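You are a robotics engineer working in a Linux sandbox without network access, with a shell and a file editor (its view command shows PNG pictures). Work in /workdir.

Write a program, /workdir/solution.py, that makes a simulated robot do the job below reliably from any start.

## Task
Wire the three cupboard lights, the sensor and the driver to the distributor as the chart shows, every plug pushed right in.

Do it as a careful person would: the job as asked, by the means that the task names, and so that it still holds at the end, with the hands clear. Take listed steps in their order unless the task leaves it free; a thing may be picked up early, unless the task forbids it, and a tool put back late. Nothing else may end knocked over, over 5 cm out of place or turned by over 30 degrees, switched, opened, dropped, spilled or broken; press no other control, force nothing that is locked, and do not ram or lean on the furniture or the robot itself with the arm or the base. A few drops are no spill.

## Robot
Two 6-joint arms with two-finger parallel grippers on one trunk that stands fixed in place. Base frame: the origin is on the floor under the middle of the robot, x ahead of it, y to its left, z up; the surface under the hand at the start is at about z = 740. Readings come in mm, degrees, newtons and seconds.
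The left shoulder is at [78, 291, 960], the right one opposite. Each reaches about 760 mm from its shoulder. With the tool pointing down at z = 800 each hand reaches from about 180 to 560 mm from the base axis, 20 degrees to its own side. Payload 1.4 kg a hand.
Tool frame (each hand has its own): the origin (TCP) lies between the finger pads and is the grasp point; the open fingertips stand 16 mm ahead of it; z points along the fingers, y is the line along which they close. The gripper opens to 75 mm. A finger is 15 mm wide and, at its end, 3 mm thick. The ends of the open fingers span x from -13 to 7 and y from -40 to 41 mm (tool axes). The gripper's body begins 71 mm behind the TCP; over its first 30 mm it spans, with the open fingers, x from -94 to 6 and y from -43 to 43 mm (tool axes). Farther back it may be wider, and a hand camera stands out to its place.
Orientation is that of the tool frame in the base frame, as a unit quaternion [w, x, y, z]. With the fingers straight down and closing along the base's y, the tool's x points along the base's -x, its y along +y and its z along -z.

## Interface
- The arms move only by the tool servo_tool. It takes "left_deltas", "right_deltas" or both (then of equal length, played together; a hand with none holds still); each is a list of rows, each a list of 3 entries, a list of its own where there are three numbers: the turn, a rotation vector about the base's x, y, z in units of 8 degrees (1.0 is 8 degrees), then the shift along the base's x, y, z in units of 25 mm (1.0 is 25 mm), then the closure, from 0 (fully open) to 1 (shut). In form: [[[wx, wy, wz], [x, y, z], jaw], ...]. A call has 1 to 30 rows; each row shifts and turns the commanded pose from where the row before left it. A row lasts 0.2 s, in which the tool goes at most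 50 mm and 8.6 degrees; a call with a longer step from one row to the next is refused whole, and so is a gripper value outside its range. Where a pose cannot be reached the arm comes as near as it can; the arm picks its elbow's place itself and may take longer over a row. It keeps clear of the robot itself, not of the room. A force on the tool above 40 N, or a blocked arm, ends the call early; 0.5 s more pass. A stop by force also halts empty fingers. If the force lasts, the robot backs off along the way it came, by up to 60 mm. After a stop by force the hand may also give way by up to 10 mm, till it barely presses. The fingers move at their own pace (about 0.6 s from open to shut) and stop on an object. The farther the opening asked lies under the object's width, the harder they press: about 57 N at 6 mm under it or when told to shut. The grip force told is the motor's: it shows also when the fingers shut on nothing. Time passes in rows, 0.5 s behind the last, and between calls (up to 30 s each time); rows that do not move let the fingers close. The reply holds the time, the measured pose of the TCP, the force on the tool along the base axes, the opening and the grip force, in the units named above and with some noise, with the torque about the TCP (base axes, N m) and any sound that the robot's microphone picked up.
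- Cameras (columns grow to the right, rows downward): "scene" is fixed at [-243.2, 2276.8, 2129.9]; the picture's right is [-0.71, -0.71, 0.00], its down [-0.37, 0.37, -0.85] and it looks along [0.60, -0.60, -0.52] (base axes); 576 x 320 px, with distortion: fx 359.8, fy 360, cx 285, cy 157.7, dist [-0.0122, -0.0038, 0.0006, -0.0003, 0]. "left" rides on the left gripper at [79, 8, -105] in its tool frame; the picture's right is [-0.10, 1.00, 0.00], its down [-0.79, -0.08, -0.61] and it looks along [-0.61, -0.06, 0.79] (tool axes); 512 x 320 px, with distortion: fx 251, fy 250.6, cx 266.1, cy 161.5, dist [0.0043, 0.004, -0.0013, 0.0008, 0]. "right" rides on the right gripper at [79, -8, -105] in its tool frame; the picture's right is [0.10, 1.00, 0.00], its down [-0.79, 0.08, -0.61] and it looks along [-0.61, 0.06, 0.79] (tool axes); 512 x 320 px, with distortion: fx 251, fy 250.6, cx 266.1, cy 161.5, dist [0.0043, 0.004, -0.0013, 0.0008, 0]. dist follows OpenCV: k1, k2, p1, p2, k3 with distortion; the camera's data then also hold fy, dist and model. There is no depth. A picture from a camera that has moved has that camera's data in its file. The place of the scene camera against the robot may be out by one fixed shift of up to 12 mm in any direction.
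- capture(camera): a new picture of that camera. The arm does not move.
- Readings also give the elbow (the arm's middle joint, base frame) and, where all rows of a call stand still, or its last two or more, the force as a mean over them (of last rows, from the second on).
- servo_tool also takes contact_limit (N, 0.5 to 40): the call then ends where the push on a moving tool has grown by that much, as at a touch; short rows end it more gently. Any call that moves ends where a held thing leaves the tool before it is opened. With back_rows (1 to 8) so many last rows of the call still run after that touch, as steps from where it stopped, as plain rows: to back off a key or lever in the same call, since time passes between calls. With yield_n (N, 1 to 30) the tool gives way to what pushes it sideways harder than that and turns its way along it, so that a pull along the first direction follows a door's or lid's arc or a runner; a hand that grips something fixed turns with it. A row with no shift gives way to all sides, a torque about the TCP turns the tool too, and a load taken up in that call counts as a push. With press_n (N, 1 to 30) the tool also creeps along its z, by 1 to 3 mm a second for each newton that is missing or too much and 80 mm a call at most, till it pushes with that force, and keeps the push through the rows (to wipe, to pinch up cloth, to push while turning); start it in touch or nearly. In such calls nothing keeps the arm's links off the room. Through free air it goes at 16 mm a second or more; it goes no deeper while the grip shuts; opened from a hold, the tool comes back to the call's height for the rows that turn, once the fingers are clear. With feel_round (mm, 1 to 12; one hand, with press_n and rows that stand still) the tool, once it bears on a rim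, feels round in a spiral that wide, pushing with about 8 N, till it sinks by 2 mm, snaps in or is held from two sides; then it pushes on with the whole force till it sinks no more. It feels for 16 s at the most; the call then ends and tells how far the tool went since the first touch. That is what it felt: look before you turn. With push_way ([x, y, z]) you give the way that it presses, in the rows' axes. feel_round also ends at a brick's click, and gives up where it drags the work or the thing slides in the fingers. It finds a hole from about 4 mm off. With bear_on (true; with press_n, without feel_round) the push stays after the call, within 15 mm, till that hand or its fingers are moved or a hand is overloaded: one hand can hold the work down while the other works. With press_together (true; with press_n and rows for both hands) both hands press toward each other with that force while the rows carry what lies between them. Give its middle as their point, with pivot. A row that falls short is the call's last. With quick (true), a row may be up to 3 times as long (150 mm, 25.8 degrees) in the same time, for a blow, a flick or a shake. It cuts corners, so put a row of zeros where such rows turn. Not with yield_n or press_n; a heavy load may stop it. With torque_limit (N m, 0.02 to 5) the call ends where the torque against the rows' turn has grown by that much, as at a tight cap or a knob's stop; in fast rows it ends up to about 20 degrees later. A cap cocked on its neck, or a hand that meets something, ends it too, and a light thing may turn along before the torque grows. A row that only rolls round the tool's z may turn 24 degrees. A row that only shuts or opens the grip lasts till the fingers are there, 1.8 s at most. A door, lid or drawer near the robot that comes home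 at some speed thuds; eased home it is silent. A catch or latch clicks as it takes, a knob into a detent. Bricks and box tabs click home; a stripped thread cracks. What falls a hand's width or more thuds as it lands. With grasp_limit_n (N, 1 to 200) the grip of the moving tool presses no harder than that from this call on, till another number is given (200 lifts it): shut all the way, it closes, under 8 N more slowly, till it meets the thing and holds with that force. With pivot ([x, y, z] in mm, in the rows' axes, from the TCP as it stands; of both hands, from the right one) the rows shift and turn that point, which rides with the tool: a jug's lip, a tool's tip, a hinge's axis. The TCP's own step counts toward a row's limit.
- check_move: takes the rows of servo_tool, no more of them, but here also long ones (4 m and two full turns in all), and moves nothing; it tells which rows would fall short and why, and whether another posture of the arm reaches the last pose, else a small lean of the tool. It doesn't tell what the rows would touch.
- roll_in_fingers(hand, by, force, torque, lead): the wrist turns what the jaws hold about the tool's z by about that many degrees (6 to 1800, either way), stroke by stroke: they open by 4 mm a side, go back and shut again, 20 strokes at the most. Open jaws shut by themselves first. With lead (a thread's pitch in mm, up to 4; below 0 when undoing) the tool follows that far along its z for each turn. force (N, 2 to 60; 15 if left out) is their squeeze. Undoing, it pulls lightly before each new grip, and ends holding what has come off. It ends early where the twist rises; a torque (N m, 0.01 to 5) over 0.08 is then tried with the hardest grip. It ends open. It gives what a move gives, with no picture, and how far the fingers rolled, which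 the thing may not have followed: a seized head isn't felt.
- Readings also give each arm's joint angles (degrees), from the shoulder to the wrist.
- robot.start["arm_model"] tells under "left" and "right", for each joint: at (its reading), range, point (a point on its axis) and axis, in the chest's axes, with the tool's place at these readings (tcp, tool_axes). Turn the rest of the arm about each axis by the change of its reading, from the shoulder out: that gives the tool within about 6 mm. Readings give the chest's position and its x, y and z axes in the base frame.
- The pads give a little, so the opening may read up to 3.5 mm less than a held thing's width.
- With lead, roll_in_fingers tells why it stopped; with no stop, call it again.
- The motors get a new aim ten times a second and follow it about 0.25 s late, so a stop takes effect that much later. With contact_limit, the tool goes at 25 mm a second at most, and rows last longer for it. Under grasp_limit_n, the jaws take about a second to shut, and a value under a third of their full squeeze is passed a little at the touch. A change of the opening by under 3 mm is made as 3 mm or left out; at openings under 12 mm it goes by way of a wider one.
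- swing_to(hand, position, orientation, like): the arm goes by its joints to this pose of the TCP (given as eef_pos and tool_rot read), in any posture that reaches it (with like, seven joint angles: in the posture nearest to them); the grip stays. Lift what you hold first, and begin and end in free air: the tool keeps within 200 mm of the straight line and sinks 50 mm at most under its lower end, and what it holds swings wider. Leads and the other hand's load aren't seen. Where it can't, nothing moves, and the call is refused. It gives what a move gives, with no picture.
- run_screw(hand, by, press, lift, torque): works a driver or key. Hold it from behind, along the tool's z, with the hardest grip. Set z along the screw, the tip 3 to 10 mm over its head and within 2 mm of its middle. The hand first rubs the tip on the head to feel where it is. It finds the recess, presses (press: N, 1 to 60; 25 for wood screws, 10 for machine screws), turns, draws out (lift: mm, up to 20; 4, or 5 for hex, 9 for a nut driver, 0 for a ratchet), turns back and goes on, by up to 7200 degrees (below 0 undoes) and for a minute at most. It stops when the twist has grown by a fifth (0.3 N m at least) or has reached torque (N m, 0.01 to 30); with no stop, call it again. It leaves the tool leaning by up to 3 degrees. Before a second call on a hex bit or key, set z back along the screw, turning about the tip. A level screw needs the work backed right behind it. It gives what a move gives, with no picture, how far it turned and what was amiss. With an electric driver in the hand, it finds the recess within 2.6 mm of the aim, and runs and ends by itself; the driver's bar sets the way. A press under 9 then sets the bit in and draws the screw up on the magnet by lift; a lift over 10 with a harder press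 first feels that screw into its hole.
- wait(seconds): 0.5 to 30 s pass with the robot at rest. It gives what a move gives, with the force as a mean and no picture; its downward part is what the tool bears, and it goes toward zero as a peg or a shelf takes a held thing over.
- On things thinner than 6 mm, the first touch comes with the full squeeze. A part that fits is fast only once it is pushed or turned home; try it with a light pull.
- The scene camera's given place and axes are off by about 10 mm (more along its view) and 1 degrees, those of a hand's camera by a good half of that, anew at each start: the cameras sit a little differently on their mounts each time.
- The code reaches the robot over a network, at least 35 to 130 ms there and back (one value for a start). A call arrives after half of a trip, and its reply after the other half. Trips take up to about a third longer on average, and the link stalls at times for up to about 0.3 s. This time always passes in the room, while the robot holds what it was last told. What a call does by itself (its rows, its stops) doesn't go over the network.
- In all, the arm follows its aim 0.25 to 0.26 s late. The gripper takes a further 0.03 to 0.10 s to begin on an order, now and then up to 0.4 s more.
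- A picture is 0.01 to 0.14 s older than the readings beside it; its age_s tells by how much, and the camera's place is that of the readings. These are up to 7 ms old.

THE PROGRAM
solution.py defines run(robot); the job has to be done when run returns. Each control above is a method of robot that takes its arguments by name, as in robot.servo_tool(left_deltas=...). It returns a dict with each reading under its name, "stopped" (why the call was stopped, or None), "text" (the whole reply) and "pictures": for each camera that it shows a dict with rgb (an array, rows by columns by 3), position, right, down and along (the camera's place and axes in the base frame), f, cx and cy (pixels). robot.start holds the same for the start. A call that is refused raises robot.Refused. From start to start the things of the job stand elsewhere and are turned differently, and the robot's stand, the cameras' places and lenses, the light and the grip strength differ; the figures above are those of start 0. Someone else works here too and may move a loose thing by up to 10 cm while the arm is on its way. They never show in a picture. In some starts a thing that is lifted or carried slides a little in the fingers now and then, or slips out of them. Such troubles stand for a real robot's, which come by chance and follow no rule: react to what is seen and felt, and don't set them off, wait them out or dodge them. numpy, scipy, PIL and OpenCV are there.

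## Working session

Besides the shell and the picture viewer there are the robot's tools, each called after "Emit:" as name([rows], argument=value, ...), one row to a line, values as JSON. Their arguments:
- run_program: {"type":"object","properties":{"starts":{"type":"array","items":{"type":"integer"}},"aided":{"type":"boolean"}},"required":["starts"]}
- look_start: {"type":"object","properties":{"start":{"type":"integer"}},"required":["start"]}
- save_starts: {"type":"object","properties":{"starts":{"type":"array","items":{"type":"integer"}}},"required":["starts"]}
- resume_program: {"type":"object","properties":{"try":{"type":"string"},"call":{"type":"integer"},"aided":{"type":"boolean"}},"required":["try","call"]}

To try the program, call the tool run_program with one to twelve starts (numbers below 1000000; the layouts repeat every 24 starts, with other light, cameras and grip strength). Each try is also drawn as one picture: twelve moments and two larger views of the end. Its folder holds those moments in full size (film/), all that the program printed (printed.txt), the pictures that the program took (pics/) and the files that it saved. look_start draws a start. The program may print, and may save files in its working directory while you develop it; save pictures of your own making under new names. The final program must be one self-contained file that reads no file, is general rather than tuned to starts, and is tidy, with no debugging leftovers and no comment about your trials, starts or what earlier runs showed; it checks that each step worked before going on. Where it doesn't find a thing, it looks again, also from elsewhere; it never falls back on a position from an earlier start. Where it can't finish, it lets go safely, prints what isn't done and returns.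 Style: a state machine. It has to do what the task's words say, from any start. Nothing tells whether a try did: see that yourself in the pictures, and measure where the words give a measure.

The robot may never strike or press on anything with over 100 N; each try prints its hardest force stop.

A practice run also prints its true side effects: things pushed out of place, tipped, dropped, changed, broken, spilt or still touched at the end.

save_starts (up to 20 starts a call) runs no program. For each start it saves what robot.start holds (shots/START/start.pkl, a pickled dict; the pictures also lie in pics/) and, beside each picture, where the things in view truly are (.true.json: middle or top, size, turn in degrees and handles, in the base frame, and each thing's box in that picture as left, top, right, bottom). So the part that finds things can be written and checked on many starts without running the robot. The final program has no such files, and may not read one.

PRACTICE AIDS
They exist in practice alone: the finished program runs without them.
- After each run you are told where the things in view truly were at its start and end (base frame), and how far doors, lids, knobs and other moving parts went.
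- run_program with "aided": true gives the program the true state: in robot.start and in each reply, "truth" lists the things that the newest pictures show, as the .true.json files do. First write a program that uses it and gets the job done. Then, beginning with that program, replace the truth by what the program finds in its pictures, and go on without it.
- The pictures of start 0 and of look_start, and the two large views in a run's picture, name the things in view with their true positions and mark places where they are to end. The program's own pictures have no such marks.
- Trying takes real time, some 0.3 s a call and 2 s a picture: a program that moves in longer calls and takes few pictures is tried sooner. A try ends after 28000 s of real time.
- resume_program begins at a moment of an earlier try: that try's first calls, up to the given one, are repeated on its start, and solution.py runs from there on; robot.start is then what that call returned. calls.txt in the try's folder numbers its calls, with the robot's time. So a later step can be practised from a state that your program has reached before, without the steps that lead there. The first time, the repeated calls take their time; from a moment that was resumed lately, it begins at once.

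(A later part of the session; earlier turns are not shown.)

```bash
cd /workdir; cat src/e_board.py src/i_outlines.py; cat dev/hooks.py dev/lr.py dev/mo.py dev/dry.py
```

```text
# ----------------------------------------------------------------------------------------------------------------
# The board. Its frame: ahead of the boxes' faces, to the left of the distributor's middle, and height
# ----------------------------------------------------------------------------------------------------------------

SOCKET_HEIGHT, PLATE_TOP = TABLE + 31.0, TABLE + 18.0
PLATE = (-4.0, -276.0, 344.0)  # front, right end, left end
LAMPS = (297.0, 213.0, -223.0)
SENSOR, DRIVER = 139.0, -144.0
TERMINALS = {"S": 80.0, "1": 48.0, "2": 16.0, "3": -16.0, "4": -48.0, "IN": -80.0}
# Each box as (middle, width, depth, brightness).
BOXES = [(left, 70, 80, 0.55) for left in LAMPS] + [(SENSOR, 50, 50, -0.4), (0, 200, 56, 1.0), (DRIVER, 60, 110, 1.0)]
BACK_WALL = 112.0  # the chart and other tall things stand behind this


def mosaic(views, points, image_of=lambda view: view.log, sharpness=4.0, least=0.0):
    """What the views show at these points, the near and steep ones counting most, and how well each point is seen."""
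    total, weights, best = 0.0, 1e-12, 0.0
    for view in views:
        values, seen = view.sample(points, image_of(view))
        offset = view.eye - points
        quality = seen * np.maximum(200.0 * offset[..., 2] / (offset ** 2).sum(-1), 0.0)
        weight = (quality > least) * quality ** sharpness
        total, weights, best = total + values * weight[..., None], weights + weight, np.maximum(best, quality)
    return (total / weights[..., None]).astype(np.float32), best


def colourfulness(log_rgb):
    return norm(log_rgb - log_rgb.mean(-1, keepdims=True), -1)


class Board:
    """Where the plate with the lamps, the sensor, the distributor and the driver lies."""

    def __init__(self, origin, heading):
        self.origin, self.heading = vec(origin[:2], 0.0), heading

    @property
    def axes(self):
        return frame(self.heading)

    def place(self, ahead, left, height=SOCKET_HEIGHT):
        return self.origin + np.stack(np.broadcast_arrays(ahead, left, height), -1) @ self.axes.T

    def local(self, points):
        return (points - self.origin) @ self.axes

    def plan(self, ahead, left, height, shape, step=1.0):
        """A level raster, seen from the robot, that starts at this far left corner."""
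        return Grid(self.place(ahead, left, height), -self.axes[:, 0], -self.axes[:, 1], shape, step)

    @staticmethod
    def pattern(step):
        """The tops of the boxes as (brightness, colourfulness), from 84 mm ahead and 340 mm left."""
        ahead, left = np.meshgrid(84 - np.arange(0, 88, step), 340 - np.arange(0, 604, step), indexing="ij")
        picture = np.zeros(ahead.shape + (2,), np.float32)
        picture[..., 0] = 0.3
        for middle, width, depth, brightness in BOXES:
            picture[(abs(left - middle) < width / 2) & (ahead > 0) & (ahead < depth), 0] = brightness
        for middle in LAMPS:
            picture[np.hypot(left - middle, ahead - 52) < 25, 0] = 1.1
            picture[(abs(left - middle) < 28) & (abs(ahead - 12.5) < 8.5), 1] = 0.8
        return picture

    @classmethod
    def find(cls, views):
        """The board where the pattern of its boxes fits best, and how well it fits (1 at the most)."""
        best = (-1.0, cls((450.0, 0.0), 0.0))
        coarse, fine = (6.0, np.arange(-60, 61, 3.0), 400, 800), (2.0, np.arange(-3, 3.1, 0.5), 100, 360)
        for step, turns, depth, width in (coarse, fine):
            pattern, around = blur(cls.pattern(step), 0.7), best[1]
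            for heading in around.heading + turns:
                grid = cls(around.origin, heading).plan(depth + 20, width + 30, BOX_TOP,
                                                        (int(2 * depth / step) - 2, int(2 * width / step)), step)
                colour, quality = mosaic(views, grid.points())
                picture = np.dstack([colour.mean(2), 2.0 * np.minimum(colourfulness(colour), 0.4)])
                picture[quality == 0] = np.median(picture[quality > 0], 0) if quality.any() else 0.0
                fits = np.nan_to_num(cv2.matchTemplate(blur(picture, 0.7), pattern, cv2.TM_CCOEFF_NORMED))
                row, column = np.unravel_index(fits.argmax(), fits.shape)
                if fits.max() > best[0] or best[1] is around:
                    best = (fits.max(), cls(grid.place(row + 84 / step, column + 340 / step), heading))
        return best[1], best[0]

    def sight(self, view, left, reach):
        """Where the view shows the open socket that is expected here, as (left, height) on the faces, or None."""
        step, half = 0.5, int((reach + 7) / 0.5)
        offsets = step * np.arange(-half, half + 1)
        colour, seen = view.sample(self.place(0.0, left + offsets, SOCKET_HEIGHT + offsets[:, None]))
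        grey = colour.mean(2)
        if left == SENSOR:  # a light ring on a black face, where the others are dark spots on a light one
            grey = -cv2.morphologyEx(blur(grey, 0.7), cv2.MORPH_CLOSE, disc(5))
        distance = np.hypot(offsets, offsets[:, None])
        usable = shrink(seen, 7) & (distance <= reach)
        if not usable.any():
            return None
        weight = seen.astype(np.float32)
        depth = np.where(usable, masked_blur(grey, weight, 7.0) - masked_blur(grey, weight, 2.5), -1.0)
        row, column = np.unravel_index(depth.argmax(), depth.shape)
        around = np.hypot(offsets - offsets[column], offsets[:, None] - offsets[row])
        rim = grey[seen & (around > 4.5) & (around < 6.5)]
        contrast = np.median(rim) - grey[row, column]
        if contrast < 0.2 or np.percentile(rim, 90) - np.percentile(rim, 10) > 0.6 * contrast:
            return None
        mass = np.maximum(np.median(rim) - 0.4 * contrast - grey, 0.0) * (around < 5.0)
        if (mass[~shrink(seen, 1)] > 0).any():
            return None
        return np.array([left + (mass * offsets).sum() / mass.sum(),
                         SOCKET_HEIGHT + (mass * offsets[:, None]).sum() / mass.sum()])

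    def sightings(self, view, sockets, reach):
        """(socket, where it is seen) for those of these sockets that the view shows near and square enough."""
        eye = self.local(view.eye)
        near = [left for left in sockets if 0.55 * norm(eye - [0, left, SOCKET_HEIGHT]) < -eye[0] < 290]
        return [(left, seen) for left in near if (seen := self.sight(view, left, reach)) is not None]

    def refine(self, views, sockets):
        """Moves the board to where its sockets are seen. Returns how many sightings agree."""
        agree = 0
        for reach in (8.0, 5.0, 3.0):
            rows, errors = [], []
            for view in views:
                eye = self.local(view.eye)
                for left, seen in self.sightings(view, sockets, reach):
                    slope = (eye[1:] - seen) / -eye[0]
                    rows += [[slope[0], 1.0, -slope[0] * left, 0.0], [slope[1], 0.0, -slope[1] * left, 1.0]]
                    errors += list(seen - [left, SOCKET_HEIGHT])
            if len(errors) < 12:
                return 0
            rows, errors, weight = np.array(rows), np.array(errors), np.ones(len(errors))
            for _ in range(6):
                shift = np.linalg.solve(rows.T * weight @ rows + np.diag([0.01, 0.01, 500.0, 4.0]),
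                                        rows.T * weight @ errors)
                weight = 1.0 / (1.0 + (errors - rows @ shift) ** 2)
            self.origin, self.heading = self.place(shift[0], shift[1], 0.0), self.heading + math.degrees(shift[2])
            agree = int((weight > 0.4).sum() // 2)
            note("board", self.origin, round(self.heading, 2), shift, len(errors) // 2, agree, (1.48 * np.median(abs(errors - rows @ shift))).round(2))  #DBG
        return agree

    def clearance(self, points):
        """How far each point is from the table, the board and the things behind it."""
        ahead, left, height = np.moveaxis(self.local(points), -1, 0)
        beside = np.maximum(np.maximum(left - PLATE[2], PLATE[1] - left), 0.0)

        def outside(front, top):
            gaps = np.stack([front - ahead, height - top, np.where(beside > 0, beside, -np.inf)])
            return np.where(gaps.max(0) > 0, norm(np.maximum(gaps, 0.0), 0), gaps.max(0))

        return np.minimum.reduce([height - TABLE, BACK_WALL - ahead, outside(PLATE[0], PLATE_TOP),
                                  outside(0.0, BOX_TOP), outside(25.0, BOX_TOP + 6.0)])
# ----------------------------------------------------------------------------------------------------------------
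# A plug's outline against the table tells how it sits in the fingers, or in its socket
# ----------------------------------------------------------------------------------------------------------------


def paint_of(view, board, colour):
    return np.ascontiguousarray(paints(view, board)[..., COLOURS.index(colour)])


def shade_of(view, board, colour):
    """Like the plug's paint, but a white plug also shows where the fingers' shadow falls on it."""
    paint = paint_of(view, board, colour)
    return np.maximum(paint, greyness(relief_of(view, board)[0])) if colour == WHITE else paint


def sit_in_hand(views, board, grip, colour):
    """The held plug's pitch and shift against the grip, from views in which only the background differs.

    The camera looks along the plug from behind and above. It sees the plug's outline, and a bright ridge on its rear
    top edge. Points in the plug's upright plane are complex numbers. In doubt it sits as it lay: level.
    """
    view, paint = views[0], np.min([shade_of(each, board, colour) for each in views], 0)
    light = np.log(np.mean([each.rgb for each in views], (0, 3), np.float32) + 10.0)
    axes = view.tool @ grip.tool.T
    plug = Plug(colour, view.tcp - axes @ grip.tcp, axes)
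    eye = complex(*((view.eye - plug.centre) @ axes)[::2])
    lefts = np.arange(-4.5, 4.6, 1.0)
    height = np.full(len(lefts), HALF_WIDTH) if view.gap < 15.0 else math.sqrt(2.0) * HALF_WIDTH - np.abs(lefts)
    pitch, along, slip = np.mgrid[-40.0:30.1, -7.0:7.1:0.5, -2.0:2.1].reshape(3, -1)
    rise = np.maximum(-0.25 * pitch, 0.12 * pitch) + slip * (0.35 + 0.06 * np.abs(pitch)) + height.max() - HALF_WIDTH
    roundings = ((-1, 1, 0.0), (1, 1, 0.0 if colour == WHITE else 0.35), (-1, -1, 1.2), (1, -1, 1.2))
    corners = np.array([ahead * (HALF_LENGTH - inset) + 1j * up * (height - inset) for ahead, up, inset in roundings])
    rays = corners * np.exp(1j * np.radians(pitch))[:, None, None] + (along + 1j * rise)[:, None, None] - eye

    def shade(image, edge, above):
        point = eye + edge * (1.0 + 1j * above / np.abs(edge))
        return lookup(image, *view.project(plug.place(point.real, lefts, point.imag)))

    def steps(way):
        """The fall of the paint across the upper (1) or the lower (-1) outline, for each pose and each column."""
        edge = np.take_along_axis(rays, (way * np.angle(-rays / eye)).argmax(1)[:, None], 1)[:, 0]
        return shade(paint, edge, -way) - shade(paint, edge, way)

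    over, crest, under = [shade(light, rays[:, 0], above).mean(1) for above in (1.85, -0.15, -2.15)]
    ridge = (np.minimum(crest - over, 0.3) + np.minimum(crest - under, 0.3)) / 0.6
    ridge_shows = np.clip(np.angle(rays[:, 1] / rays[:, 0]).mean(1) * abs(eye) / 3.0 - 1.0, 0.0, 1.0)
    outline = steps(1).mean(1) + 0.8 * np.sort(steps(-1), 1)[:, -3:].mean(1)
    fit = outline + 0.7 * ridge_shows * np.maximum(ridge - 0.3, 0.0)
    oddity = 0.2 * (1.0 - np.exp(-(pitch / 1.5) ** 2)) + 0.003 * np.abs(pitch) + 0.02 * slip ** 2 + 0.005 * along ** 2
    best = (fit - oddity).argmax()
    note("in hand", pitch[best], rise[best].round(2), along[best], fit[best].round(2), view.gap, "|", *grip.tcp, *grip.tool.ravel())  #DBG
    return pitch[best], vec(along[best], 0.0, rise[best])


def sit_in_socket(view, board, colour, socket):
    """How far a plug stands out of its socket by the place of its rear and tail; infinite if it is not there."""
    grid = board.plan(-8.0, socket + 18.0, SOCKET_HEIGHT - 0.5 * HALF_WIDTH, (96, 73), 0.5)
    paint, seen = view.sample(grid.points(), paint_of(view, board, colour))
    behind, aside = np.meshgrid(np.arange(-8.0, 12.0, 0.5), np.arange(-10.0, 10.1, 0.5), indexing="ij")
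    shape = np.abs(aside) < np.interp(behind, (-0.1, 0.1, TAIL, TAIL + 0.1), (HALF_WIDTH, 4.0, 2.7, CABLE_RADIUS))
    fits = cv2.matchTemplate(paint * seen, blur(shape.astype(np.float32), 1.5), cv2.TM_CCOEFF_NORMED).max(1)
    note("in socket", colour, socket, 16.0 + 0.5 * fits.argmax() - 2 * HALF_LENGTH, fits.max().round(2))  #DBG
    return 16.0 + 0.5 * fits.argmax() - 2 * HALF_LENGTH if fits.max() > 0.6 else math.inf
# ---- development hooks ----
import pickle as _pk, time as _tm, traceback as _tb, glob as _gl, os as _os
_LOG = []; _CALLS = []; _T = [0.0]; _T0 = [0.0]; _LIMIT = 1800; _RESUME_AS = None
def note(*a):
    _LOG.append(f"[{len(_CALLS)} {_T[0]:.0f}s] " + " ".join(str(x) for x in a))
    if a[0] == "==" and _JOB and _JOB[0].wiring: _SNAPS.append((len(_CALLS), a[1], _freeze(_JOB[0])))
import io as _io
_SNAPS = []
def _long(m): return m if len(m) > 15 else vec(m[:14], 0, 0, m[14], 0, 0)
def _freeze(job):
    class P(_pk.Pickler):
        def persistent_id(s, o):
            if isinstance(o, type) and globals().get(o.__name__) is o: return ("class", o.__name__)
            if isinstance(o, View): return ("view", o.call, o.arm.hand)
            if isinstance(o, Arm): return ("arm", o.hand)
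            if isinstance(o, Scan): return ("scan", [(v.call, v.arm.hand) for v in o.views])
            if isinstance(o, Hold): return ("hold", o.along, tuple(o))
            if o is job.rig: return ("rig",)
    f = _io.BytesIO(); P(f).dump(job.__dict__)
    return dict(job=f.getvalue(), arms={a.hand: _pk.dumps({k: x for k, x in a.__dict__.items() if k != "chain"}) for a in job.arms}, parked=[a.hand for a in job.rig.parked], board=(job.board.origin, job.board.heading))
def _thaw(rec, folder, n, name=None):
    """the job as it was at the beginning of a state in an earlier try"""
    n, name, snap = next(x for x in _pk.load(open(f"{folder}/snaps.pkl", "rb")) if x[0] == n and name in (None, x[1]))
    job = Job(rec); arms = {a.hand: a for a in job.arms}; first = {v.arm.hand: v for v in job.views}
    for h, a in arms.items(): a.__dict__.update(_pk.loads(snap["arms"][h])); a.model = _long(a.model)
    job.rig.parked = {arms[h] for h in snap["parked"]}; old = _pk.load(open(f"{folder}/views.pkl", "rb"))["views"]
    _CALLS[:] = rec._old[:n]; _T[0] = _T0[0] = [c[2]["t"] for c in _CALLS if not isinstance(c[2], str) and "t" in c[2]][-1]
    for k in old:
        if k <= n:
            v = _OLD[k] = _VIEWS[k] = View.__new__(View); v.__dict__.update(old[k]); v.arm = arms[v.__dict__.pop("hand")]; v.rgb = v.log = v._open = None
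    def view(k, hand):
        if not k: return first[hand]
        v = _VIEWS[k]; v.rgb = cv2.imread(_CALLS[k - 1][2]["pictures"][hand]["file"])[:, :, ::-1].copy(); v.log = np.log(v.rgb.astype(np.float32) + 10); return v
    holds = {h.along: h for h in (*BODY_HOLDS, END_TO_END)}
    class U(_pk.Unpickler):
        def persistent_load(s, p):
            return {"class": lambda: globals()[p[1]], "view": lambda: view(*p[1:]), "arm": lambda: arms[p[1]], "rig": lambda: job.rig, "hold": lambda: Hold(*p[2]) if len(p) > 2 else holds.get(p[1], BY_THE_CABLE._replace(along=p[1])),
                    "scan": lambda: Scan([view(*k) for k in p[1]], Board(*snap["board"]))}[p[0]]()
    job.__dict__.update(U(_io.BytesIO(snap["job"])).load())
    job.views = []
    for end in job.wiring.ends: end.__dict__ = {**End(end.colour).__dict__, **end.__dict__}
    for end in job.wiring.ends: end.failures = end.failures if isinstance(end.failures, list) else []
    for end in job.wiring.ends: end.failed_at = end.plug.centre if end.failed_at is None and end.plug else end.failed_at
    return job, name
def _history(folder):
    """start and calls of an earlier try, each picture with the name of its file"""
    start, calls = _pk.load(open(f"{folder}/calls.pkl", "rb"))
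    files = sorted([f for f in _gl.glob(f"{folder}/pics/*.png") if not _os.path.basename(f).startswith("000_")], key=lambda f: int(_os.path.basename(f).split("_")[0]))
    own = [p for c in calls if not isinstance(c[2], str) for p in c[2]["pictures"].values() if "file" not in p]
    for p, f in zip(own, files[len(files) - len(own):]):
        p["file"] = f
    return start, calls
class _End(BaseException):
    pass
class _Rec:
    def __init__(s, r, resume=None):
        s._r = r; s._old = []
        s.Refused = r.Refused if r else type("Refused", (Exception,), {})
        if resume:
            s.start, s._old = _history(resume[0]); s._old = s._old[:resume[1]]
        else:
            s.start = r.start
    def __getattr__(s, n):
        def f(**k):
            if len(_CALLS) < len(s._old):
                name, kw, c = s._old[len(_CALLS)]
                if name != n or set(kw) != set(k):
                    note("DIVERGED", name, list(kw), n, list(k)); print(_LOG[-1]); raise _End()
                _CALLS.append((name, kw, c))
                if isinstance(c, str): raise s.Refused(c)
                _T0[0] = c.get("t", _T0[0])
                r = dict(c); r["pictures"] = {h: dict(p, rgb=cv2.imread(p["file"])[:, :, ::-1].copy()) for h, p in c["pictures"].items()}
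            elif s._r is None or _T[0] > _T0[0] + _LIMIT:
                raise _End()
            else:
                try:
                    r = getattr(s._r, n)(**k)
                except s._r.Refused as e:
                    _CALLS.append((n, k, str(e))); raise
                c = dict(r); c["pictures"] = {h: {a: b for a, b in p.items() if a != "rgb"} for h, p in r.get("pictures", {}).items()}
                _CALLS.append((n, k, c))
            _T[0] = r.get("t", _T[0])
            if r.get("stopped"): note("  stopped:", r["stopped"][:110])
            return r
        return f
import weakref as _wr, resource as _rs
_VIEWS = _wr.WeakValueDictionary(); _JOB = []; _OLD = {}; _META = {}
def _meta(v): return dict({n: x for n, x in v.__dict__.items() if n not in ("rgb", "log", "_open", "arm")}, hand=v.arm.hand)
def _view_del(v):
    if _META is not None and v.__dict__.get("call") and "arm" in v.__dict__: _META[v.call] = _meta(v)
View.__del__ = _view_del
_vi = View.__init__
def _view_init(self, *a):
    _vi(self, *a); self.call = len(_CALLS); _VIEWS[len(_CALLS)] = self
View.__init__ = _view_init
_ji = Job.__init__
def _job_init(self, *a):
    _JOB.append(self); _ji(self, *a)
Job.__init__ = _job_init
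def _dump_views(path):
    job = _JOB[0]
    _pk.dump(dict(board=job.board and (job.board.origin, job.board.heading), arms={a.hand: dict(model=a.model, eye=a.eye, hand_margin=a.hand_margin) for a in job.arms},
                  views=dict(sorted({**_META, **{k: _meta(v) for k, v in list(_VIEWS.items()) if k}}.items()))), open(path, "wb"))
_run = run
def run(robot):
    np.set_printoptions(precision=2, suppress=True, linewidth=220)
    global _RESUME
    def apart(r):
        c = _pk.load(open(f"{r[0]}/calls.pkl", "rb"))[1][r[1] - 1][2]
        d = robot.start
        if "t" in c: return sum(norm(vec(c[h + "_eef_pos"]) - d[h + "_eef_pos"]) for h in HANDS) if "t" in d else 1e9
        return min([norm(vec(p["position"]) - d["pictures"][h]["position"]) for h, p in c["pictures"].items() if h in d.get("pictures", {})] + [1e9])
    _RESUME = min(_RESUME, key=apart) if _RESUME and robot.start.get("t", 1) > 0 else None
    rec = _Rec(robot, _RESUME)
    try:
        if _RESUME:
            job, name = _thaw(rec, *_RESUME); job.run(State[_RESUME_AS or name])
        else:
            _run(rec)
    except _End:
        note("TIME LIMIT"); print("dev time limit")
    except Exception:
        note(_tb.format_exc()); print(_tb.format_exc()[-600:])
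    note("cpu", _tm.process_time(), "peak MB", _rs.getrusage(_rs.RUSAGE_SELF).ru_maxrss // 1024); _dump_views("views.pkl"); _pk.dump(_SNAPS, open("snaps.pkl", "wb"))
    _pk.dump((dict(rec.start), _CALLS), open("calls.pkl", "wb")); open("log.txt", "w").write("\n".join(_LOG) + "\n")
"""lr: R=Run(name): .board .arms .view(call) .groups() of consecutive scans"""
exec(open('/workdir/dev/ld.py').read())
import re
class Run:
    def __init__(s,name):
        s.d='/workdir/runs/'+name; s.name=name; s.start,s.calls=m._history(s.d); s.D=pickle.load(open(s.d+'/views.pkl','rb')); s.board=Board(*s.D['board'])
        s.arms=[Arm(s.start,h) for h in HANDS]
        for a in s.arms: a.__dict__.update(s.D['arms'][a.hand]); a.model=m._long(a.model)
        s.log=open(s.d+'/log.txt').read().splitlines()
    def view(s,k):
        v=View.__new__(View); v.__dict__.update(s.D['views'][k]); v.arm=s.arms[HANDS.index(v.hand)]; v._open=None
        v.rgb=cv2.imread(s.calls[k-1][2]['pictures'][v.hand]['file'])[:,:,::-1].copy(); v.log=np.log(v.rgb.astype(np.float32)+10); return v
    def states(s,name):
        """lists of capture calls within each visit of that state"""
        marks=[(int(l[1:].split()[0]),l.split('== ')[1].strip()) for l in s.log if '] == ' in l]+[(10**6,'')]
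        return [g for (a,n),(b,_) in zip(marks,marks[1:]) if n==name and (g:=[k for k in s.D['views'] if a<k<=b])]
def outline(im,v,p,colour,k=1,off=(0,0)):
    pts=np.column_stack(v.project(p.place(*BODY.T))); pts=(pts-off+.5)*k-.5
    for i,j in itertools.combinations(range(8),2):
        if (BODY[i]!=BODY[j]).sum()==1 and (BODY[i,2]>0 or BODY[j,2]>0): cv2.line(im,np.int32(pts[i]*8),np.int32(pts[j]*8),colour,1,cv2.LINE_AA,3)
    a=(np.column_stack(v.project(p.place(np.array([13,13+PIN[p.colour]]))))-off+.5)*k-.5; cv2.line(im,np.int32(a[0]*8),np.int32(a[1]*8),colour,1,cv2.LINE_AA,3)
"""mo.py RUN call.. : mosaics of the scans that end at or before these calls (board frame; left is left)"""
exec(open('/workdir/dev/lr.py').read())
R=Run(sys.argv[1]); G=R.states('SCAN'); out=[]; S=float(os.environ.get('S',1.0)); L=float(os.environ.get('L',500)); W=float(os.environ.get('W',900))
for c in map(int,sys.argv[2:]):
    g=[g for g in G if g[-1]<=c][-1]; V=[R.view(k) for k in g]
    grid=R.board.plan(40.0,L,TABLE+4.0,(int(290/S),int(W/S)),S); im=np.exp(mosaic(V,grid.points(),sharpness=12.0)[0])-10
    im=np.ascontiguousarray(255*(im.clip(0,255)/255)**0.75).astype('u1'); cv2.putText(im,f"{R.name[-3:]} {g[-1]}",(2,12),0,.45,(255,255,0)); out.append(im)
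save(out,int(os.environ.get('COLS',1)),'a')
"""dry.py run n : thaws a snapshot with the current code and runs until the first call"""
import sys,types; sys.path.insert(0,'/workdir/dev'); import build
m=types.ModuleType('sol'); exec(compile(build.source(),'cur','exec'),m.__dict__)
d='/workdir/runs/'+sys.argv[1]; n=int(sys.argv[2]); rec=m._Rec(None,(d,n)); job,name=m._thaw(rec,d,n,(sys.argv+[None])[3])
try: job.run(m.State[name])
except m._End: pass
print('\n'.join(m._LOG))
```

```bash
cd /workdir; cat src/h_plans.py; cat dev/ld.py dev/build.py; ls runs | tr '\n' ' '; df -h /workdir | tail -1
```

```text
# ----------------------------------------------------------------------------------------------------------------
# Plans: how to take a plug, and where to lay it down first if no hand can bring it to its socket as it lies
# ----------------------------------------------------------------------------------------------------------------

OPEN_GAP = 22.0
STOWED, LAID, BOWED = -45.0, -68.0, -120.0  # how far ahead a plug may be put down
BOW_PULL = 45.0  # how far a lead's other plug is at least dragged along when the lead is drawn into a bow
ARCH = -140.0  # the cable of a seated plug hangs over the table up to here
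# Where the fingertips may take a plug: to do what, how far along it, how high up, how wide open, at what cost.
Hold = collections.namedtuple("Hold", "action along height gap cost")
BODY_HOLDS = (Hold("PICK", -3.0, 3.0, OPEN_GAP, 0.0), Hold("PICK", -7.0, 4.8, OPEN_GAP, 0.6),
              Hold("PICK", 2.0, 4.8, OPEN_GAP, 0.8))
ASLANT = Hold("PICK", -3.0, 3.0, 29.0, 2.0)  # the closing fingers turn a plug that lies at the edge of reach
END_TO_END = Hold("DRAW", 0.0, 4.9, 36.0, 4.5)  # pinches the corners of a plug that has no room at its sides
BY_THE_CABLE = Hold("TUG", 0.0, 0.7, 20.0, 4.5)
DRAW, TUGS = 32.0, (70.0, 105.0, 140.0)  # how far a plug is drawn out by its corners, and how far its cable is pulled
TUG_LEANS = ((10, 0), (-10, 0), (30, 0), (42, 0), *itertools.product((5, 25), (-12, 12)))  # tilt and roll
CAMERA_BOX = np.array(list(itertools.product((63.0, 95.0), (-26.0, 26.0), (-121.0, -89.0))))


@functools.lru_cache(maxsize=None)
def hand_points(gap):
    """Points all over the fingers, the gripper's body and the camera, in the tool frame."""
    return np.array([a + part * (b - a) for piece in finger_slices(gap) + [CAMERA_BOX]
                     for a, b in itertools.combinations(piece, 2) for part in (0.0, 0.15, 0.35, 0.65, 1.0)])


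def seat(board, colour, left, height=SOCKET_HEIGHT, out=0.0, lean=(0.0, 0.0)):
    """A plug with its pin in line with a socket, so far out of it, and leaning by a pitch and a roll."""
    axes = frame(board.heading, *lean)
    return Plug(colour, board.place(PIN[colour] - out, left, height) - (HALF_LENGTH + PIN[colour]) * axes[:, 0], axes)


class Grip:
    """A way to hold a plug: the pose of an arm's tool in the plug's frame."""

    def __init__(self, arm, tcp, tool, hold):
        self.arm, self.tcp, self.tool, self.hold = arm, tcp, tool, hold

    @classmethod
    def astride(cls, arm, tool, hold, side=0.0):
        """The grip with the fingertips on both sides of a lying plug."""
        tips = [(x, y * hold.gap, FINGERTIP[2]) for x in (FINGER[0][1], FINGER_BACK) for y in (-0.5, 0.5)] @ tool.T
        lowest = vec(tips.mean(0)[:2], tips[:, 2].min())
        return cls(arm, vec(hold.along, side, hold.height - HALF_WIDTH) - lowest, tool, hold)

    def closed(self, tcp, tool, plug):
        """The grip that comes of shutting the fingers in this pose, which centre and straighten the plug."""
        ahead = plug.axes[:, 0] @ tool * [1, 0, 1]
        ahead, side = ahead / norm(ahead), vec(0, np.sign(self.tool[1, 1]), 0)
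        axes = np.array([ahead, side, np.cross(ahead, side)])
        return Grip(self.arm, axes @ ((tcp - plug.centre) @ tool * [1, 0, 1]), axes, self.hold)

    def tipped(self, pitch, shift):
        """The same grip on a plug that sits with its nose raised by pitch and its middle moved by shift."""
        spin = frame(0.0, pitch)
        return Grip(self.arm, (self.tcp - shift) @ spin, spin.T @ self.tool, self.hold)

    def likeness(self, other):
        """How much of this grip's failure is to be feared for another: from 0 to 1."""
        same_spot = (self.hold.action == other.hold.action) * math.exp(-abs(self.hold.along - other.hold.along) / 8.0)
        same_pose = self.arm is other.arm and np.trace(self.tool.T @ other.tool) > 2.8
        return 0.7 * same_spot + 0.3 * same_pose

    def is_holding(self):
        """Whether the fingers stand as far apart as a plug is thick across its faces or its edges."""
        return 10.5 < self.arm.gap < 13.6 or 15.8 < self.arm.gap < 17.8

    def check(self):
        if not self.is_holding():
            raise Trouble("the plug has slipped out")

    def pose(self, plug):
        return plug.place(*self.tcp), plug.axes @ self.tool

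    def point(self, along):
        """A point on the plug's axis in the tool frame."""
        return (vec(along, 0, 0) - self.tcp) @ self.tool

    def below(self, plug):
        """The plug in the hand as it would lie on the table straight below."""
        tcp, tool = self.arm.true_pose()
        return Plug(plug.colour, vec((tcp + tool @ self.point(0.0))[:2], TABLE + HALF_WIDTH),
                    frame(heading_of(tool @ self.tool[0])), plug.fit, plug.surety)


class Plan:
    """Take a plug with a grip, then lay it down as goal shows or, with no goal, plug it in with this lean."""

    def __init__(self, cost, grip, lean=(0.0, 0.0), goal=None):
        self.cost, self.grip, self.lean, self.goal = cost, grip, lean, goal

    def __bool__(self):
        return bool(self.cost < math.inf)


def cheapest(plans):
    return min(plans, key=lambda plan: plan.cost, default=Plan(math.inf, None))


def distance(points, plug, below=0.0, cable=0.0):
    """How near these points come to a plug with so much of its cable, or to the space that reaches so far below."""
    along, left, up = ((points - plug.centre) @ plug.axes).T
    radius = np.interp(-along - HALF_LENGTH, (2.0, 3.0, TAIL), (HALF_WIDTH, 4.0, 3.0))
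    return np.maximum.reduce([along - HALF_LENGTH - 2.0, -along - HALF_LENGTH - TAIL - cable, np.abs(left) - radius,
                              up - radius, -up - radius - below]).min()


class Planner:
    """Finds plans for one end's plug among the other plugs, loose and seated. It shuns the grips that have failed."""

    def __init__(self, arms, board, step, plug, loose, seated):
        self.arms, self.board, self.plug, self.loose, self.seated = arms, board, plug, loose, seated
        self.end, self.socket, self.side = step.end, step.socket, math.copysign(1.0, step.socket - step.other_socket)
        self.behind = plug.colour != RED and self.socket > DRIVER and board.local(plug.centre)[0] > -62.0
        self.handicap = self.cover(plug) + 3.5 * (not step.end.in_sight)
        self.needs_bow = not (step.end.handled or step.end.balks) and self.may_stray(step.other)

    def may_stray(self, other):
        """Whether a lead's other plug could be pushed along the plate and out of reach, unless the lead is bowed."""
        is_loose = other is not None and other.socket is None and other.in_sight
        is_by_plate = is_loose and other.colour == WHITE and self.board.local(other.plug.centre)[0] > STOWED
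        return is_by_plate and not any(arm.reaches(other.plug.place(100.0)) for arm in self.arms)

    def cover(self, plug):
        """A cost for a lying plug that is under a seated one, or whose lead runs behind the driver's cable."""
        body, beyond = plug.place(BODY[:, 0]), DRIVER - self.board.local(plug.centre)[1]
        under = sum(np.interp(distance(body, other, 35.0, 20.0), (8.0, 14.0), (6.0, 0.0)) for other in self.seated)
        return under + self.behind * np.interp(beyond, (-35.0, -15.0, 80.0), (0.0, 8.0, 12.0))

    def risk(self, grip):
        failures = sum(failure.likeness(grip) for failure in self.end.failures)
        return grip.hold.cost + 3.5 * failures + self.handicap * (grip.hold.action != "TUG")

    def turn_needed(self, plug):
        """By how much a plug has to turn to face the board, the way round that leaves no loop in its cable."""
        overshoot = 110.0 if self.end.handled < 4 else 180.0
        return -self.side * ((self.side * (plug.heading - self.board.heading) + overshoot) % 360.0 - overshoot)

    def entries(self):
        return {hold: list(self.ways_in(hold)) for hold in BODY_HOLDS}

    def strain(self, grip, plug):
        """A cost for holding a plug in this pose; infinite where the arm or the room does not allow it."""
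        tcp, tool = grip.pose(plug)
        local = hand_points(round(grip.hold.gap))
        points = tcp + local @ tool.T
        margin = 0.04 * (FINGERTIP[2] - local[:, 2])
        loose, seated = [[other for other in plugs if norm(other.centre - tcp) < 150.0]
                         for plugs in (self.loose, self.seated)]
        if ((self.board.clearance(points) < margin).any()
                or any(distance(points, other, 35.0, 3.0) < 1.5 for other in seated)):
            return math.inf
        crowding = sum(np.interp(distance(points, other), (0.0, 2.0, 5.0), (15.0, 2.5, 0.0)) for other in loose)
        crowding += sum(2.5 * (distance(points, other, 35.0, 20.0) < 1.0) for other in seated)
        return grip.arm.strain(tcp, tool) + crowding

    def way_in(self, grip, pitch=0.0):
        """The best roll with which a grip can push the plug, pitched by so much, into its socket."""
        best = cheapest([])
        for roll in (0, -12, 12, -24, 24, -36, 36):
            if best.cost > 1.2 + abs(roll) / 20.0:
                lean = (pitch, roll)
                ends = [seat(self.board, self.plug.colour, self.socket, out=out, lean=lean) for out in (0.0, 35.0)]
                strain = max(self.strain(grip, end) for end in ends)
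                best = cheapest([best, Plan(strain + abs(roll) / 10.0, grip, lean)])
        return best

    def ways_in(self, hold):
        """The grips in which an arm can take the plug to its socket."""
        for arm, tilt in itertools.product(self.arms, (26, 18, 34, 10, 42)):
            plan = self.way_in(Grip.astride(arm, tool_axes(0.0, tilt), hold))
            if plan:
                yield Plan(plan.cost + abs(tilt - 27.0) / 20.0, plan.grip, plan.lean)

    def direct(self):
        """The best plan that takes the plug straight to the socket."""
        ways = itertools.chain(*self.entries.values()) if abs(self.turn_needed(self.plug)) <= 180.0 else []
        return cheapest(Plan(way.cost + self.risk(way.grip) + self.strain(way.grip, self.plug), way.grip, way.lean)
                        for way in ways)

    def onward(self, goal):
        """What it will cost to take the plug to the socket once it lies in this pose."""
        ways = self.entries[BODY_HOLDS[0]] if abs(self.turn_needed(goal)) <= 180.0 else []
        return min((way.cost + self.strain(way.grip, goal) for way in ways), default=math.inf)

    def grips(self):
        """The grips that can lift the plug, whichever way round, as plans without a goal."""
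        poses = [*itertools.product(BODY_HOLDS, (0, 180), (10, -10, 30, 42)),
                 *itertools.product([ASLANT], (-25, 25), (41, 45))]
        for (hold, spin, tilt), arm, roll in itertools.product(poses, self.arms, (0, -14, 14)):
            grip = Grip.astride(arm, tool_axes(spin, tilt, roll), hold)
            yield Plan(self.risk(grip) + abs(tilt - 10) / 30.0 + abs(roll) / 10.0 + self.strain(grip, self.plug), grip)

    def drawings(self):
        """The plans that pinch the plug end to end and draw it off sideways."""
        for arm, way, tilt in itertools.product(self.arms, (-1.0, 1.0), (40, 30, 48)):
            grip = Grip.astride(arm, tool_axes(90.0 * way, tilt), END_TO_END, -2.0 * way)
            goal = Plug(self.plug.colour, self.plug.place(0.0, -DRAW * way), self.plug.axes)
            if on_table(self.board.local(goal.centre), 22.0):
                strain = max(self.strain(grip, self.plug), arm.strain(*grip.pose(goal)))
                yield Plan(self.risk(grip) + abs(tilt - 40) / 20.0 + strain + self.cover(goal), grip, goal=goal)

    def tugs(self, scan, other, taut):
        """The plans that take the cable where it is clearly seen and pull the plug out by it."""
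        board, plug, ways = self.board, self.plug, [180] if self.needs_bow else range(0, 360, 30)
        stage = board.place(-100.0, self.socket, plug.centre[2])
        reach = 190.0 if any(arm.reaches(plug.centre) for arm in self.arms) else 290.0
        for spot in scan.cable(plug, reach) if self.end.in_sight or plug.colour != WHITE else []:
            length, pulls = norm(spot.centre - plug.centre), []
            for pull in (span * level(board.heading + angle) for span in TUGS for angle in ways):
                way = spot.centre + pull - plug.centre
                gain = norm(way) - length
                slack = CABLE[plug.colour] - length - norm(spot.centre + pull - other.centre) if taut else math.inf
                if on_table(board.local(spot.centre + pull), 25.0) and slack > 0.0 and gain > 25.0:
                    goal = Plug(plug.colour, plug.centre + gain * way / norm(way), plug.axes)
                    waste = norm(pull) - 0.7 * gain
                    pulls.append((norm(goal.centre - stage) / 150.0 + waste / 100.0 + self.cover(goal), pull))
            if not pulls:
                continue
            cost, pull = min(pulls, key=lambda each: each[0])
            cost += length / 150.0 + 1.0 - spot.fit + self.cover(spot)
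            cost += 8.0 * scan.clutter(spot.place(*np.meshgrid(np.arange(-15.0, 16.0, 3.0), (-13, -10, -7, 7, 10, 13))))
            hold, goal = BY_THE_CABLE._replace(along=-length), Plug(plug.colour, plug.centre + pull, plug.axes)
            for arm, spin, (tilt, roll) in itertools.product(self.arms, (0, 180), TUG_LEANS):
                tcp, tool = Grip.astride(arm, tool_axes(spin, tilt, roll), BY_THE_CABLE).pose(spot)
                grip = Grip(arm, (tcp - plug.centre) @ plug.axes, plug.axes.T @ tool, hold)
                strain = max(self.strain(grip, plug), arm.strain(*grip.pose(goal)))
                yield Plan(self.risk(grip) + cost + (abs(tilt) - 10) / 50.0 + abs(roll) / 15.0 + strain, grip, goal=goal)

    def places(self, scan, anchor, taut, arches, stow):
        """Poses to lay the plug down in, each with a cost for the cable's bend, its pull and what lies there.

        The arches are the sockets of other leads. To stow the plug is to lay it close before its own socket.
        """
        board, plug = self.board, self.plug
        footprint = np.meshgrid(np.arange(-24.0, 30.0, 3.0), np.arange(-18.0, 19.0, 3.0))
        needed, limit = self.turn_needed(plug), STOWED if stow else BOWED if self.needs_bow else LAID
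        widest = abs(needed) + 10.0 if abs(needed) <= 180.0 else 120.0
        for angle in [0.0, *np.copysign(np.arange(20.0, widest, 15.0), needed)]:
            chord = 110.0 * np.sinc(angle / 360.0)
            natural = plug.centre - 110.0 * level(plug.heading) + chord * level(plug.heading + angle / 2)
            middle = board.place(STOWED - 1.0, self.socket, plug.centre[2]) if stow else natural
            bend = abs(needed - angle) / 40.0 if stow else abs(angle) / 60.0
            for shift in itertools.product(np.arange(-7, 8) * (10.0 if stow else 20.0), repeat=2):
                goal = Plug(plug.colour, middle + board.axes @ vec(shift, 0.0), frame(plug.heading + angle))
                local = board.local(goal.centre)
                stretch = -math.inf if anchor is None else norm(goal.place(-HALF_LENGTH - TAIL - 25.0) - anchor) + 25.0
                stretch -= CABLE[plug.colour]
                fits = stretch > BOW_PULL if self.needs_bow else not (taut and stretch > -25.0)
                if fits and local[0] < limit and on_table(local, 40.0):
                    covered = (local[0] > ARCH) * sum(max(60.0 - abs(local[1] - left), 0.0) for left in arches) / 8.0
                    yield (norm(shift) / 35.0 + bend + covered + max(stretch, 0.0) / 60.0
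                           + 40.0 * scan.clutter(goal.place(*footprint))
                           + 5.0 * any(norm(other.centre - goal.centre) < 40.0 for other in self.loose)), goal

    def detour(self, plans, places):
        """A plan that lays the plug where it can go on to its socket, or else on the way to such a place."""
        plans = sorted(filter(None, plans), key=lambda plan: plan.cost)
        plans = [plan for arm, way in itertools.product(self.arms, (-1, 1)) for plan in
                 [each for each in plans if each.grip.arm is arm and way * each.grip.tool[1, 1] > 0][:3]]
        closed = [plan.grip.closed(*plan.grip.pose(self.plug), self.plug) for plan in plans]

        def carry(cost, goal):
            return cheapest(Plan(cost + plan.cost + self.strain(grip, goal), plan.grip, goal=goal)
                            for plan, grip in zip(plans, closed))

        best, least = cheapest([]), cheapest(plans).cost
        places = sorted(places, key=lambda place: place[0])
        for cost, goal in places:
            if cost + least >= best.cost - 1.0:
                break
            plan = carry(cost, goal)
            if plan.cost < best.cost:
                spring = math.copysign(5.0 + abs(wrap(goal.heading - self.plug.heading)) / 6.0, -self.turn_needed(goal))
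                sprung = Plug(goal.colour, goal.centre, frame(goal.heading + spring))
                plan.cost += max(self.onward(goal), self.onward(sprung))
                best = cheapest([best, plan])
        if best:
            return best
        stage = self.board.place(-110.0, self.socket)
        places = [(0.3 * cost + norm(goal.centre - stage) / 40.0 + abs(self.turn_needed(goal)) / 20.0, goal)
                  for cost, goal in places if norm(goal.centre - self.plug.centre) > 30.0]
        return next(filter(None, (carry(*place) for place in sorted(places, key=lambda place: place[0]))), best)
import sys; sys.path.insert(0,'/workdir/dev')
from rp import *
import time,json
m=module(); globals().update({k:v for k,v in m.__dict__.items() if not k.startswith('_')})
def load(s):
    D=pickle.load(open(f'/workdir/dev/D{s}.pkl','rb'))
    for v in D['V']: v.log=np.log(v.rgb.astype(np.float32)+10)
    return D['V'],D['board'],D['arms']
def save(ims,cols=1,name='a'):
    ims=[np.clip(np.dstack([i]*3) if i.ndim==2 else i,0,255).astype('u1') for i in ims]
    h=max(i.shape[0] for i in ims)+2; w=max(i.shape[1] for i in ims)+2; M=np.zeros((h*-(-len(ims)//cols),w*cols,3),'u1')
    for k,i in enumerate(ims): M[k//cols*h:k//cols*h+i.shape[0],k%cols*w:k%cols*w+i.shape[1]]=i
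    cv2.imwrite(f'/workdir/view/{name}.png',M[:,:,::-1])
def zoom(i,k): return cv2.resize(np.ascontiguousarray(i),None,fx=k,fy=k,interpolation=cv2.INTER_CUBIC)
import glob,sys,re
# build.py final | [LIMIT=s] [AS=STATE] build.py dev [experiment.py|-] [run:n[:STATE] ...]
def source(extra=None,final=False,resume=None):
    parts=[open(f).read().rstrip('\n')+'\n' for f in sorted(glob.glob('/workdir/src/*.py'))]
    s='\n\n'.join(parts)
    if final: return ''.join(l for l in s.splitlines(True) if not l.rstrip().endswith('#DBG'))
    if extra and extra!='-':
        for e in extra.split(','): s+='\n\n'+open(e).read()
    return s+f'\n\n_RESUME = {resume!r}\n'+open('/workdir/dev/hooks.py').read()
if __name__=='__main__':
    a=sys.argv+[None]*5
    s=source(a[2],a[1]=='final',[('/workdir/runs/'+x.split(':')[0],int(x.split(':')[1]),(x.split(':')+[None])[2]) for x in a[3:] if x])
    import os
    if a[1]!='final' and os.environ.get('LIMIT'): s=s.replace('_LIMIT = 1800','_LIMIT = '+os.environ['LIMIT'])
    if os.environ.get('AS'): s=s.replace('_RESUME_AS = None','_RESUME_AS = %r'%os.environ['AS'])
    compile(s,'solution.py','exec'); open('/workdir/solution.py','w').write(s); print(len(s.splitlines()),'lines')
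002_start1 004_start0 005_start0 005_start1 005_start27 006_start4 007_start0 007_start3 008_start0 008_start11 008_start13 008_start14 008_start16 008_start2 008_start20 008_start4 008_start5 008_start6 008_start8 008_start9 009_start0 010_start0 011_start0 012_start0 013_start0 014_start0 015_start24 015_start29 015_start33 016_start24 016_start26 016_start29 016_start33 017_start48 017_start49 017_start51 017_start52 017_start53 017_start54 017_start55 017_start56 017_start57 017_start58 017_start60 017_start61 018_start49 019_start72 019_start73 019_start75 019_start76 019_start77 019_start78 019_start79 019_start80 019_start81 019_start82 019_start84 019_start85 020_start79 021_start79 022_start81 023_start81 024_start81 025_start100 025_start101 025_start103 025_start105 025_start107 025_start109 025_start110 025_start111 025_start112 025_start113 025_start98 025_start99 026_start103 027_start103 028_start120 028_start121 028_start124 028_start126 028_start128 028_start130 028_start132 028_start138 028_start139 028_start140 028_start141 028_start142 029_start120 030_start144 030_start145 030_start146 030_start148 030_start154 030_start157 030_start158 030_start160 030_start161 030_start164 030_start165 030_start167 031_start146 032_start193 032_start194 032_start195 032_start196 032_start198 032_start199 032_start203 032_start206 032_start207 032_start209 032_start211 032_start212 033_start216 033_start218 033_start220 033_start221 033_start224 033_start225 033_start227 033_start229 033_start232 033_start236 033_start237 033_start239 034_start218 035_start229 036_start232 037_start237 038_start239 039_start240 039_start241 039_start242 039_start243 039_start244 039_start245 039_start246 039_start247 039_start248 039_start249 039_start250 039_start251 040_start275 040_start299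 040_start323 040_start347 041_start252 041_start253 041_start254 041_start255 041_start371 041_start395 041_start419 041_start443 042_start253 043_start229 044_start232 045_start237 046_start239 047_start253 048_start229 049_start253 050_start253 051_start253 052_start253 053_start256 053_start257 053_start258 053_start259 053_start260 053_start261 053_start262 053_start263 053_start264 053_start265 053_start277 053_start467 /dev/vda        252G  9.1G   73G  12% /
```

```bash
cd /workdir; grep -E "scan white|margin|plan |TROUBLE|inspect" runs/053_start277/log.txt | cut -c1-260 | head -70; ls runs/053_start277
```

```text
[88 123s] scan white 6 [([-197.0, 339.0], 88, 1.9, 1.3), ([-206.0, -135.0], -93, 1.9, 1.6), ([-143.0, -69.0], -106, 1.9, 1.1), ([-28.0, 390.0], 72, 1.8, 1.0), ([-15.0, 248.0], 87, 1.8, 0.8), ([-25.0, -225.0], -93, 1.4, 1.0)]
[88 123s] margin 49.24068013244798 [20. 52. 52. 52. 52. 52. 52. 52. 52. 21. 52. 52. 52. 52. 35.]
[88 123s] plan black [-29. -49.] -86 to 80.0 left cost 2.3 z [ 0.5   0.   -0.87]  PICK along -3 roll 0.0 goal ([-66.0, 110.0], -6)
[91 134s] inspect [(array([-1.36,  2.1 ,  0.  ]), -5.5, 1.43, 1.21)]
[91 134s] plan black [-28. -47.] -92 to 80.0 left cost 2.2 z [ 0.5   0.   -0.87]  PICK along -3 roll 0.0 goal ([-66.0, 110.0], 3)
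[119 182s] scan white 6 [([-197.0, 339.0], 88, 1.9, 1.3), ([-206.0, -135.0], -93, 1.9, 1.6), ([-15.0, 249.0], 88, 1.9, 1.0), ([-28.0, 391.0], 76, 1.8, 1.1), ([-143.0, -69.0], -107, 1.8, 1.1), ([-26.0, -226.0], -93, 1.4, 1.0)]
[119 182s] margin 73.84283644177255 [13. 61. 61. 61. 61. 61. 61. 61. 61. 15. 61. 61. 61. 61. 34.]
[119 182s] plan white [ -26. -226.] -93 to 48.0 right cost 8.1 z [-0.09  0.2  -0.97] rev TUG along -137 roll 0.0 goal ([-96.0, -104.0], -93)
[148 234s] scan white 6 [([-197.0, 339.0], 88, 2.0, 1.4), ([-206.0, -135.0], -93, 1.9, 1.6), ([-59.0, -109.0], -66, 1.9, 1.4), ([-143.0, -68.0], -107, 1.8, 1.2), ([-28.0, 391.0], 76, 1.7, 1.3), ([-10.0, 347.0], 92, 1.6, 0.4)]
[148 234s] margin 83.74479662234118 [ 9. 66. 66. 66. 66. 66. 66. 66. 66. 12. 55. 66. 66. 66. 25.]
[148 234s] plan white [ -59. -109.] -66 to 48.0 left cost 0.3 z [ 0.44  0.   -0.9 ]  PICK along -3 roll 0 goal None
[150 240s] inspect [(array([-0.87,  0.7 ,  0.  ]), 0.0, 2.03, 1.42)]
[150 240s] plan white [ -58. -108.] -66 to 48.0 left cost 0.3 z [ 0.44  0.   -0.9 ]  PICK along -3 roll 0 goal None
[199 318s] scan white 5 [([-197.0, 339.0], 88, 1.9, 1.3), ([-206.0, -135.0], -93, 1.9, 1.7), ([-143.0, -68.0], -109, 1.8, 1.0), ([-28.0, 391.0], 76, 1.8, 1.3), ([-20.0, 348.0], -84, 1.6, 0.4)]
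[199 318s] margin 92.02986488209471 [ 7. 68. 68. 68. 66. 68. 68. 68. 66. 11. 62. 66. 68. 66. 25.]
[199 318s] plan white [-143.  -68.] -109 to -16.0 left cost 0.3 z [ 0.44  0.   -0.9 ]  PICK along -3 roll 0 goal None
[202 328s] inspect [(array([0.53, 0.75, 0.  ]), 6.5, 2.14, 1.4)]
[202 328s] plan white [-143.  -69.] -103 to -16.0 left cost 0.2 z [ 0.44  0.   -0.9 ]  PICK along -3 roll 0 goal None
[245 395s] scan white 4 [([-197.0, 339.0], 88, 2.0, 1.4), ([-206.0, -135.0], -93, 1.9, 1.6), ([-40.0, 361.0], 68, 1.6, 0.9)]
[245 395s] margin 92.02986488209469 [ 6. 68. 69. 68. 66. 68. 69. 68. 66. 11. 62. 66. 68. 66. 25.]
[262 417s] scan white 4 [([-207.0, -136.0], -94, 2.0, 1.2), ([-197.0, 338.0], 88, 2.0, 1.3), ([-40.0, 361.0], 70, 1.6, 0.8), ([-20.0, 349.0], 96, 1.5, 0.1)]
[262 417s] margin 92.02986488209471 [ 5. 68. 69. 69. 66. 68. 69. 69. 66. 11. 62. 66. 68. 66. 25.]
[262 417s] plan white [-197.  338.] 88 to -48.0 left cost 0.3 z [ 0.44  0.   -0.9 ]  PICK along -3 roll 0 goal None
[264 423s] inspect [(array([-0.48, -0.52,  0.  ]), 1.0, 2.08, 1.38)]
[264 423s] plan white [-197.  337.] 88 to -48.0 left cost 0.3 z [ 0.44  0.   -0.9 ]  PICK along -3 roll 0 goal None
[313 507s] scan white 3 [([-200.0, -223.0], -41, 1.9, 1.2), ([-39.0, 361.0], 67, 1.7, 1.0)]
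[313 507s] margin 92.02986488209471 [ 5. 68. 69. 69. 66. 68. 69. 69. 66. 11. 62. 66. 68. 66. 25.]
[330 530s] scan white 3 [([-200.0, -223.0], -43, 2.1, 1.3), ([-40.0, 361.0], 68, 1.6, 0.7), ([-19.0, 349.0], 96, 1.6, 0.1)]
[330 530s] margin 92.02986488209471 [ 5. 68. 69. 69. 66. 68. 69. 69. 66. 11. 62. 66. 68. 66. 25.]
[330 530s] plan red [-159. -268.] 143 to -80.0 right cost 4.2 z [-0.17  0.   -0.98]  PICK along 2 roll 0.0 goal ([-76.0, -110.0], 3)
[334 543s] inspect [(array([-1.27, -0.58,  0.  ]), 1.5, 1.57, 1.6)]
[334 543s] plan red [-157. -268.] 144 to -80.0 right cost 4.6 z [-0.17  0.24 -0.96]  PICK along -3 roll 0.0 goal ([-66.0, -110.0], -10)
[361 594s] scan white 3 [([-200.0, -223.0], -43, 2.1, 1.4), ([-40.0, 361.0], 68, 1.6, 0.8), ([-19.0, 349.0], 97, 1.5, 0.2)]
[361 594s] margin 92.02986488209471 [ 5. 68. 69. 69. 66. 68. 69. 69. 66. 11. 62. 66. 68. 66. 25.]
[361 594s] plan white [-200. -223.] -43 to -223.0 right cost 0.7 z [ 0.31  0.   -0.95]  PICK along -3 roll 0 goal None
[365 602s] inspect [(array([0.62, 0.5 , 0.  ]), 0.0, 2.12, 1.24)]
[365 602s] plan white [-199. -223.] -43 to -223.0 right cost 0.7 z [ 0.31  0.   -0.95]  PICK along -3 roll 0 goal None
[408 674s] scan white 2 [([-40.0, 361.0], 70, 1.6, 1.0), ([-9.0, -243.0], 138, 0.9, 0.7)]
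[408 674s] margin 92.02986488209471 [ 5. 68. 69. 69. 66. 68. 69. 69. 66. 11. 62. 66. 68. 66. 25.]
[408 674s] plan black [-42. 308.] 19 to 139.0 left cost 0.7 z [ 0.17  0.   -0.98]  PICK along -3 roll 0.0 goal ([-56.0, 139.0], -1)
[410 678s] inspect [(array([ 0.09, -0.57,  0.  ]), 3.0, 1.51, 1.2)]
[410 678s] plan black [-42. 308.] 22 to 139.0 left cost 0.8 z [ 0.17  0.   -0.98]  PICK along -3 roll 0.0 goal ([-56.0, 139.0], 2)
[438 726s] scan white 2 [([-36.0, 358.0], 59, 1.5, 0.8), ([-7.0, -243.0], 93, 1.0, 0.5)]
[438 726s] margin 92.02986488209471 [ 5. 68. 69. 69. 66. 68. 69. 69. 66. 11. 62. 66. 68. 66. 25.]
[438 726s] TROUBLE CHOOSE no hand can take the white plug
[457 752s] scan white 2 [([-36.0, 357.0], 59, 1.5, 1.0)]
[457 752s] margin 92.02986488209471 [ 5. 68. 69. 69. 66. 68. 69. 69. 66. 11. 62. 66. 68. 66. 25.]
[474 773s] scan white 2 [([-33.0, 363.0], 46, 1.5, 0.5)]
[474 773s] margin 92.02986488209471 [ 5. 68. 69. 69. 66. 68. 69. 69. 66. 11. 62. 66. 68. 66. 25.]
[491 794s] scan white 2 [([-36.0, 358.0], 58, 1.4, 0.9)]
[491 794s] margin 92.02986488209471 [ 5. 68. 69. 69. 66. 68. 69. 69. 66. 11. 62. 66. 68. 66. 25.]
[491 794s] TROUBLE CHOOSE no hand can take the white plug
[510 818s] scan white 2 [([-35.0, 358.0], 50, 1.4, 0.9), ([-9.0, -243.0], 136, 0.8, 0.3)]
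[510 818s] margin 92.02986488209471 [ 5. 68. 69. 69. 66. 68. 69. 69. 66. 11. 62. 66. 68. 66. 25.]
[510 818s] TROUBLE CHOOSE no hand can take the white plug
[529 844s] scan white 2 [([-35.0, 357.0], 56, 1.5, 1.1)]
[529 844s] margin 92.02986488209471 [ 5. 68. 69. 69. 66. 68. 69. 69. 66. 11. 62. 66. 68. 66. 25.]
[529 844s] TROUBLE CHOOSE no hand can take the white plug
[548 868s] scan white 2 [([-35.0, 358.0], 58, 1.6, 1.2)]
[548 868s] margin 92.02986488209471 [ 5. 68. 69. 69. 66. 68. 69. 69. 66. 11. 62. 66. 68. 66. 25.]
[548 868s] TROUBLE CHOOSE no hand can take the white plug
[567 894s] scan white 2 [([-24.0, 362.0], 136, 1.4, 1.0)]
[567 894s] margin 92.02986488209471 [ 5. 68. 69. 69. 66. 68. 69. 69. 66. 11. 62. 66. 68. 66. 25.]
[567 894s] TROUBLE CHOOSE no hand can take the white plug
[586 919s] scan white 2 [([-35.0, 358.0], 58, 1.6, 0.8)]
[586 919s] margin 92.02986488209471 [ 5. 68. 69. 69. 66. 68. 69. 69. 66. 11. 62. 66. 68. 66. 25.]
[586 919s] TROUBLE CHOOSE no hand can take the white plug
[605 944s] scan white 2 [([-36.0, 357.0], 58, 1.6, 0.8), ([-6.0, -242.0], 85, 1.0, 0.4)]
[605 944s] margin 92.02986488209471 [ 5. 68. 69. 69. 66. 68. 69. 69. 66. 11. 62. 66. 68. 66. 25.]
[605 944s] TROUBLE CHOOSE no hand can take the white plug
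calls.pkl
calls.txt
film
film.png
log.txt
pics
printed.txt
snaps.pkl
solution.py
views.pkl
```

```bash
cd /workdir; L=480 W=500 S=0.7 COLS=2 python3 dev/mo.py 053_start277 88 148 262 438
```

```text
(no output)
```

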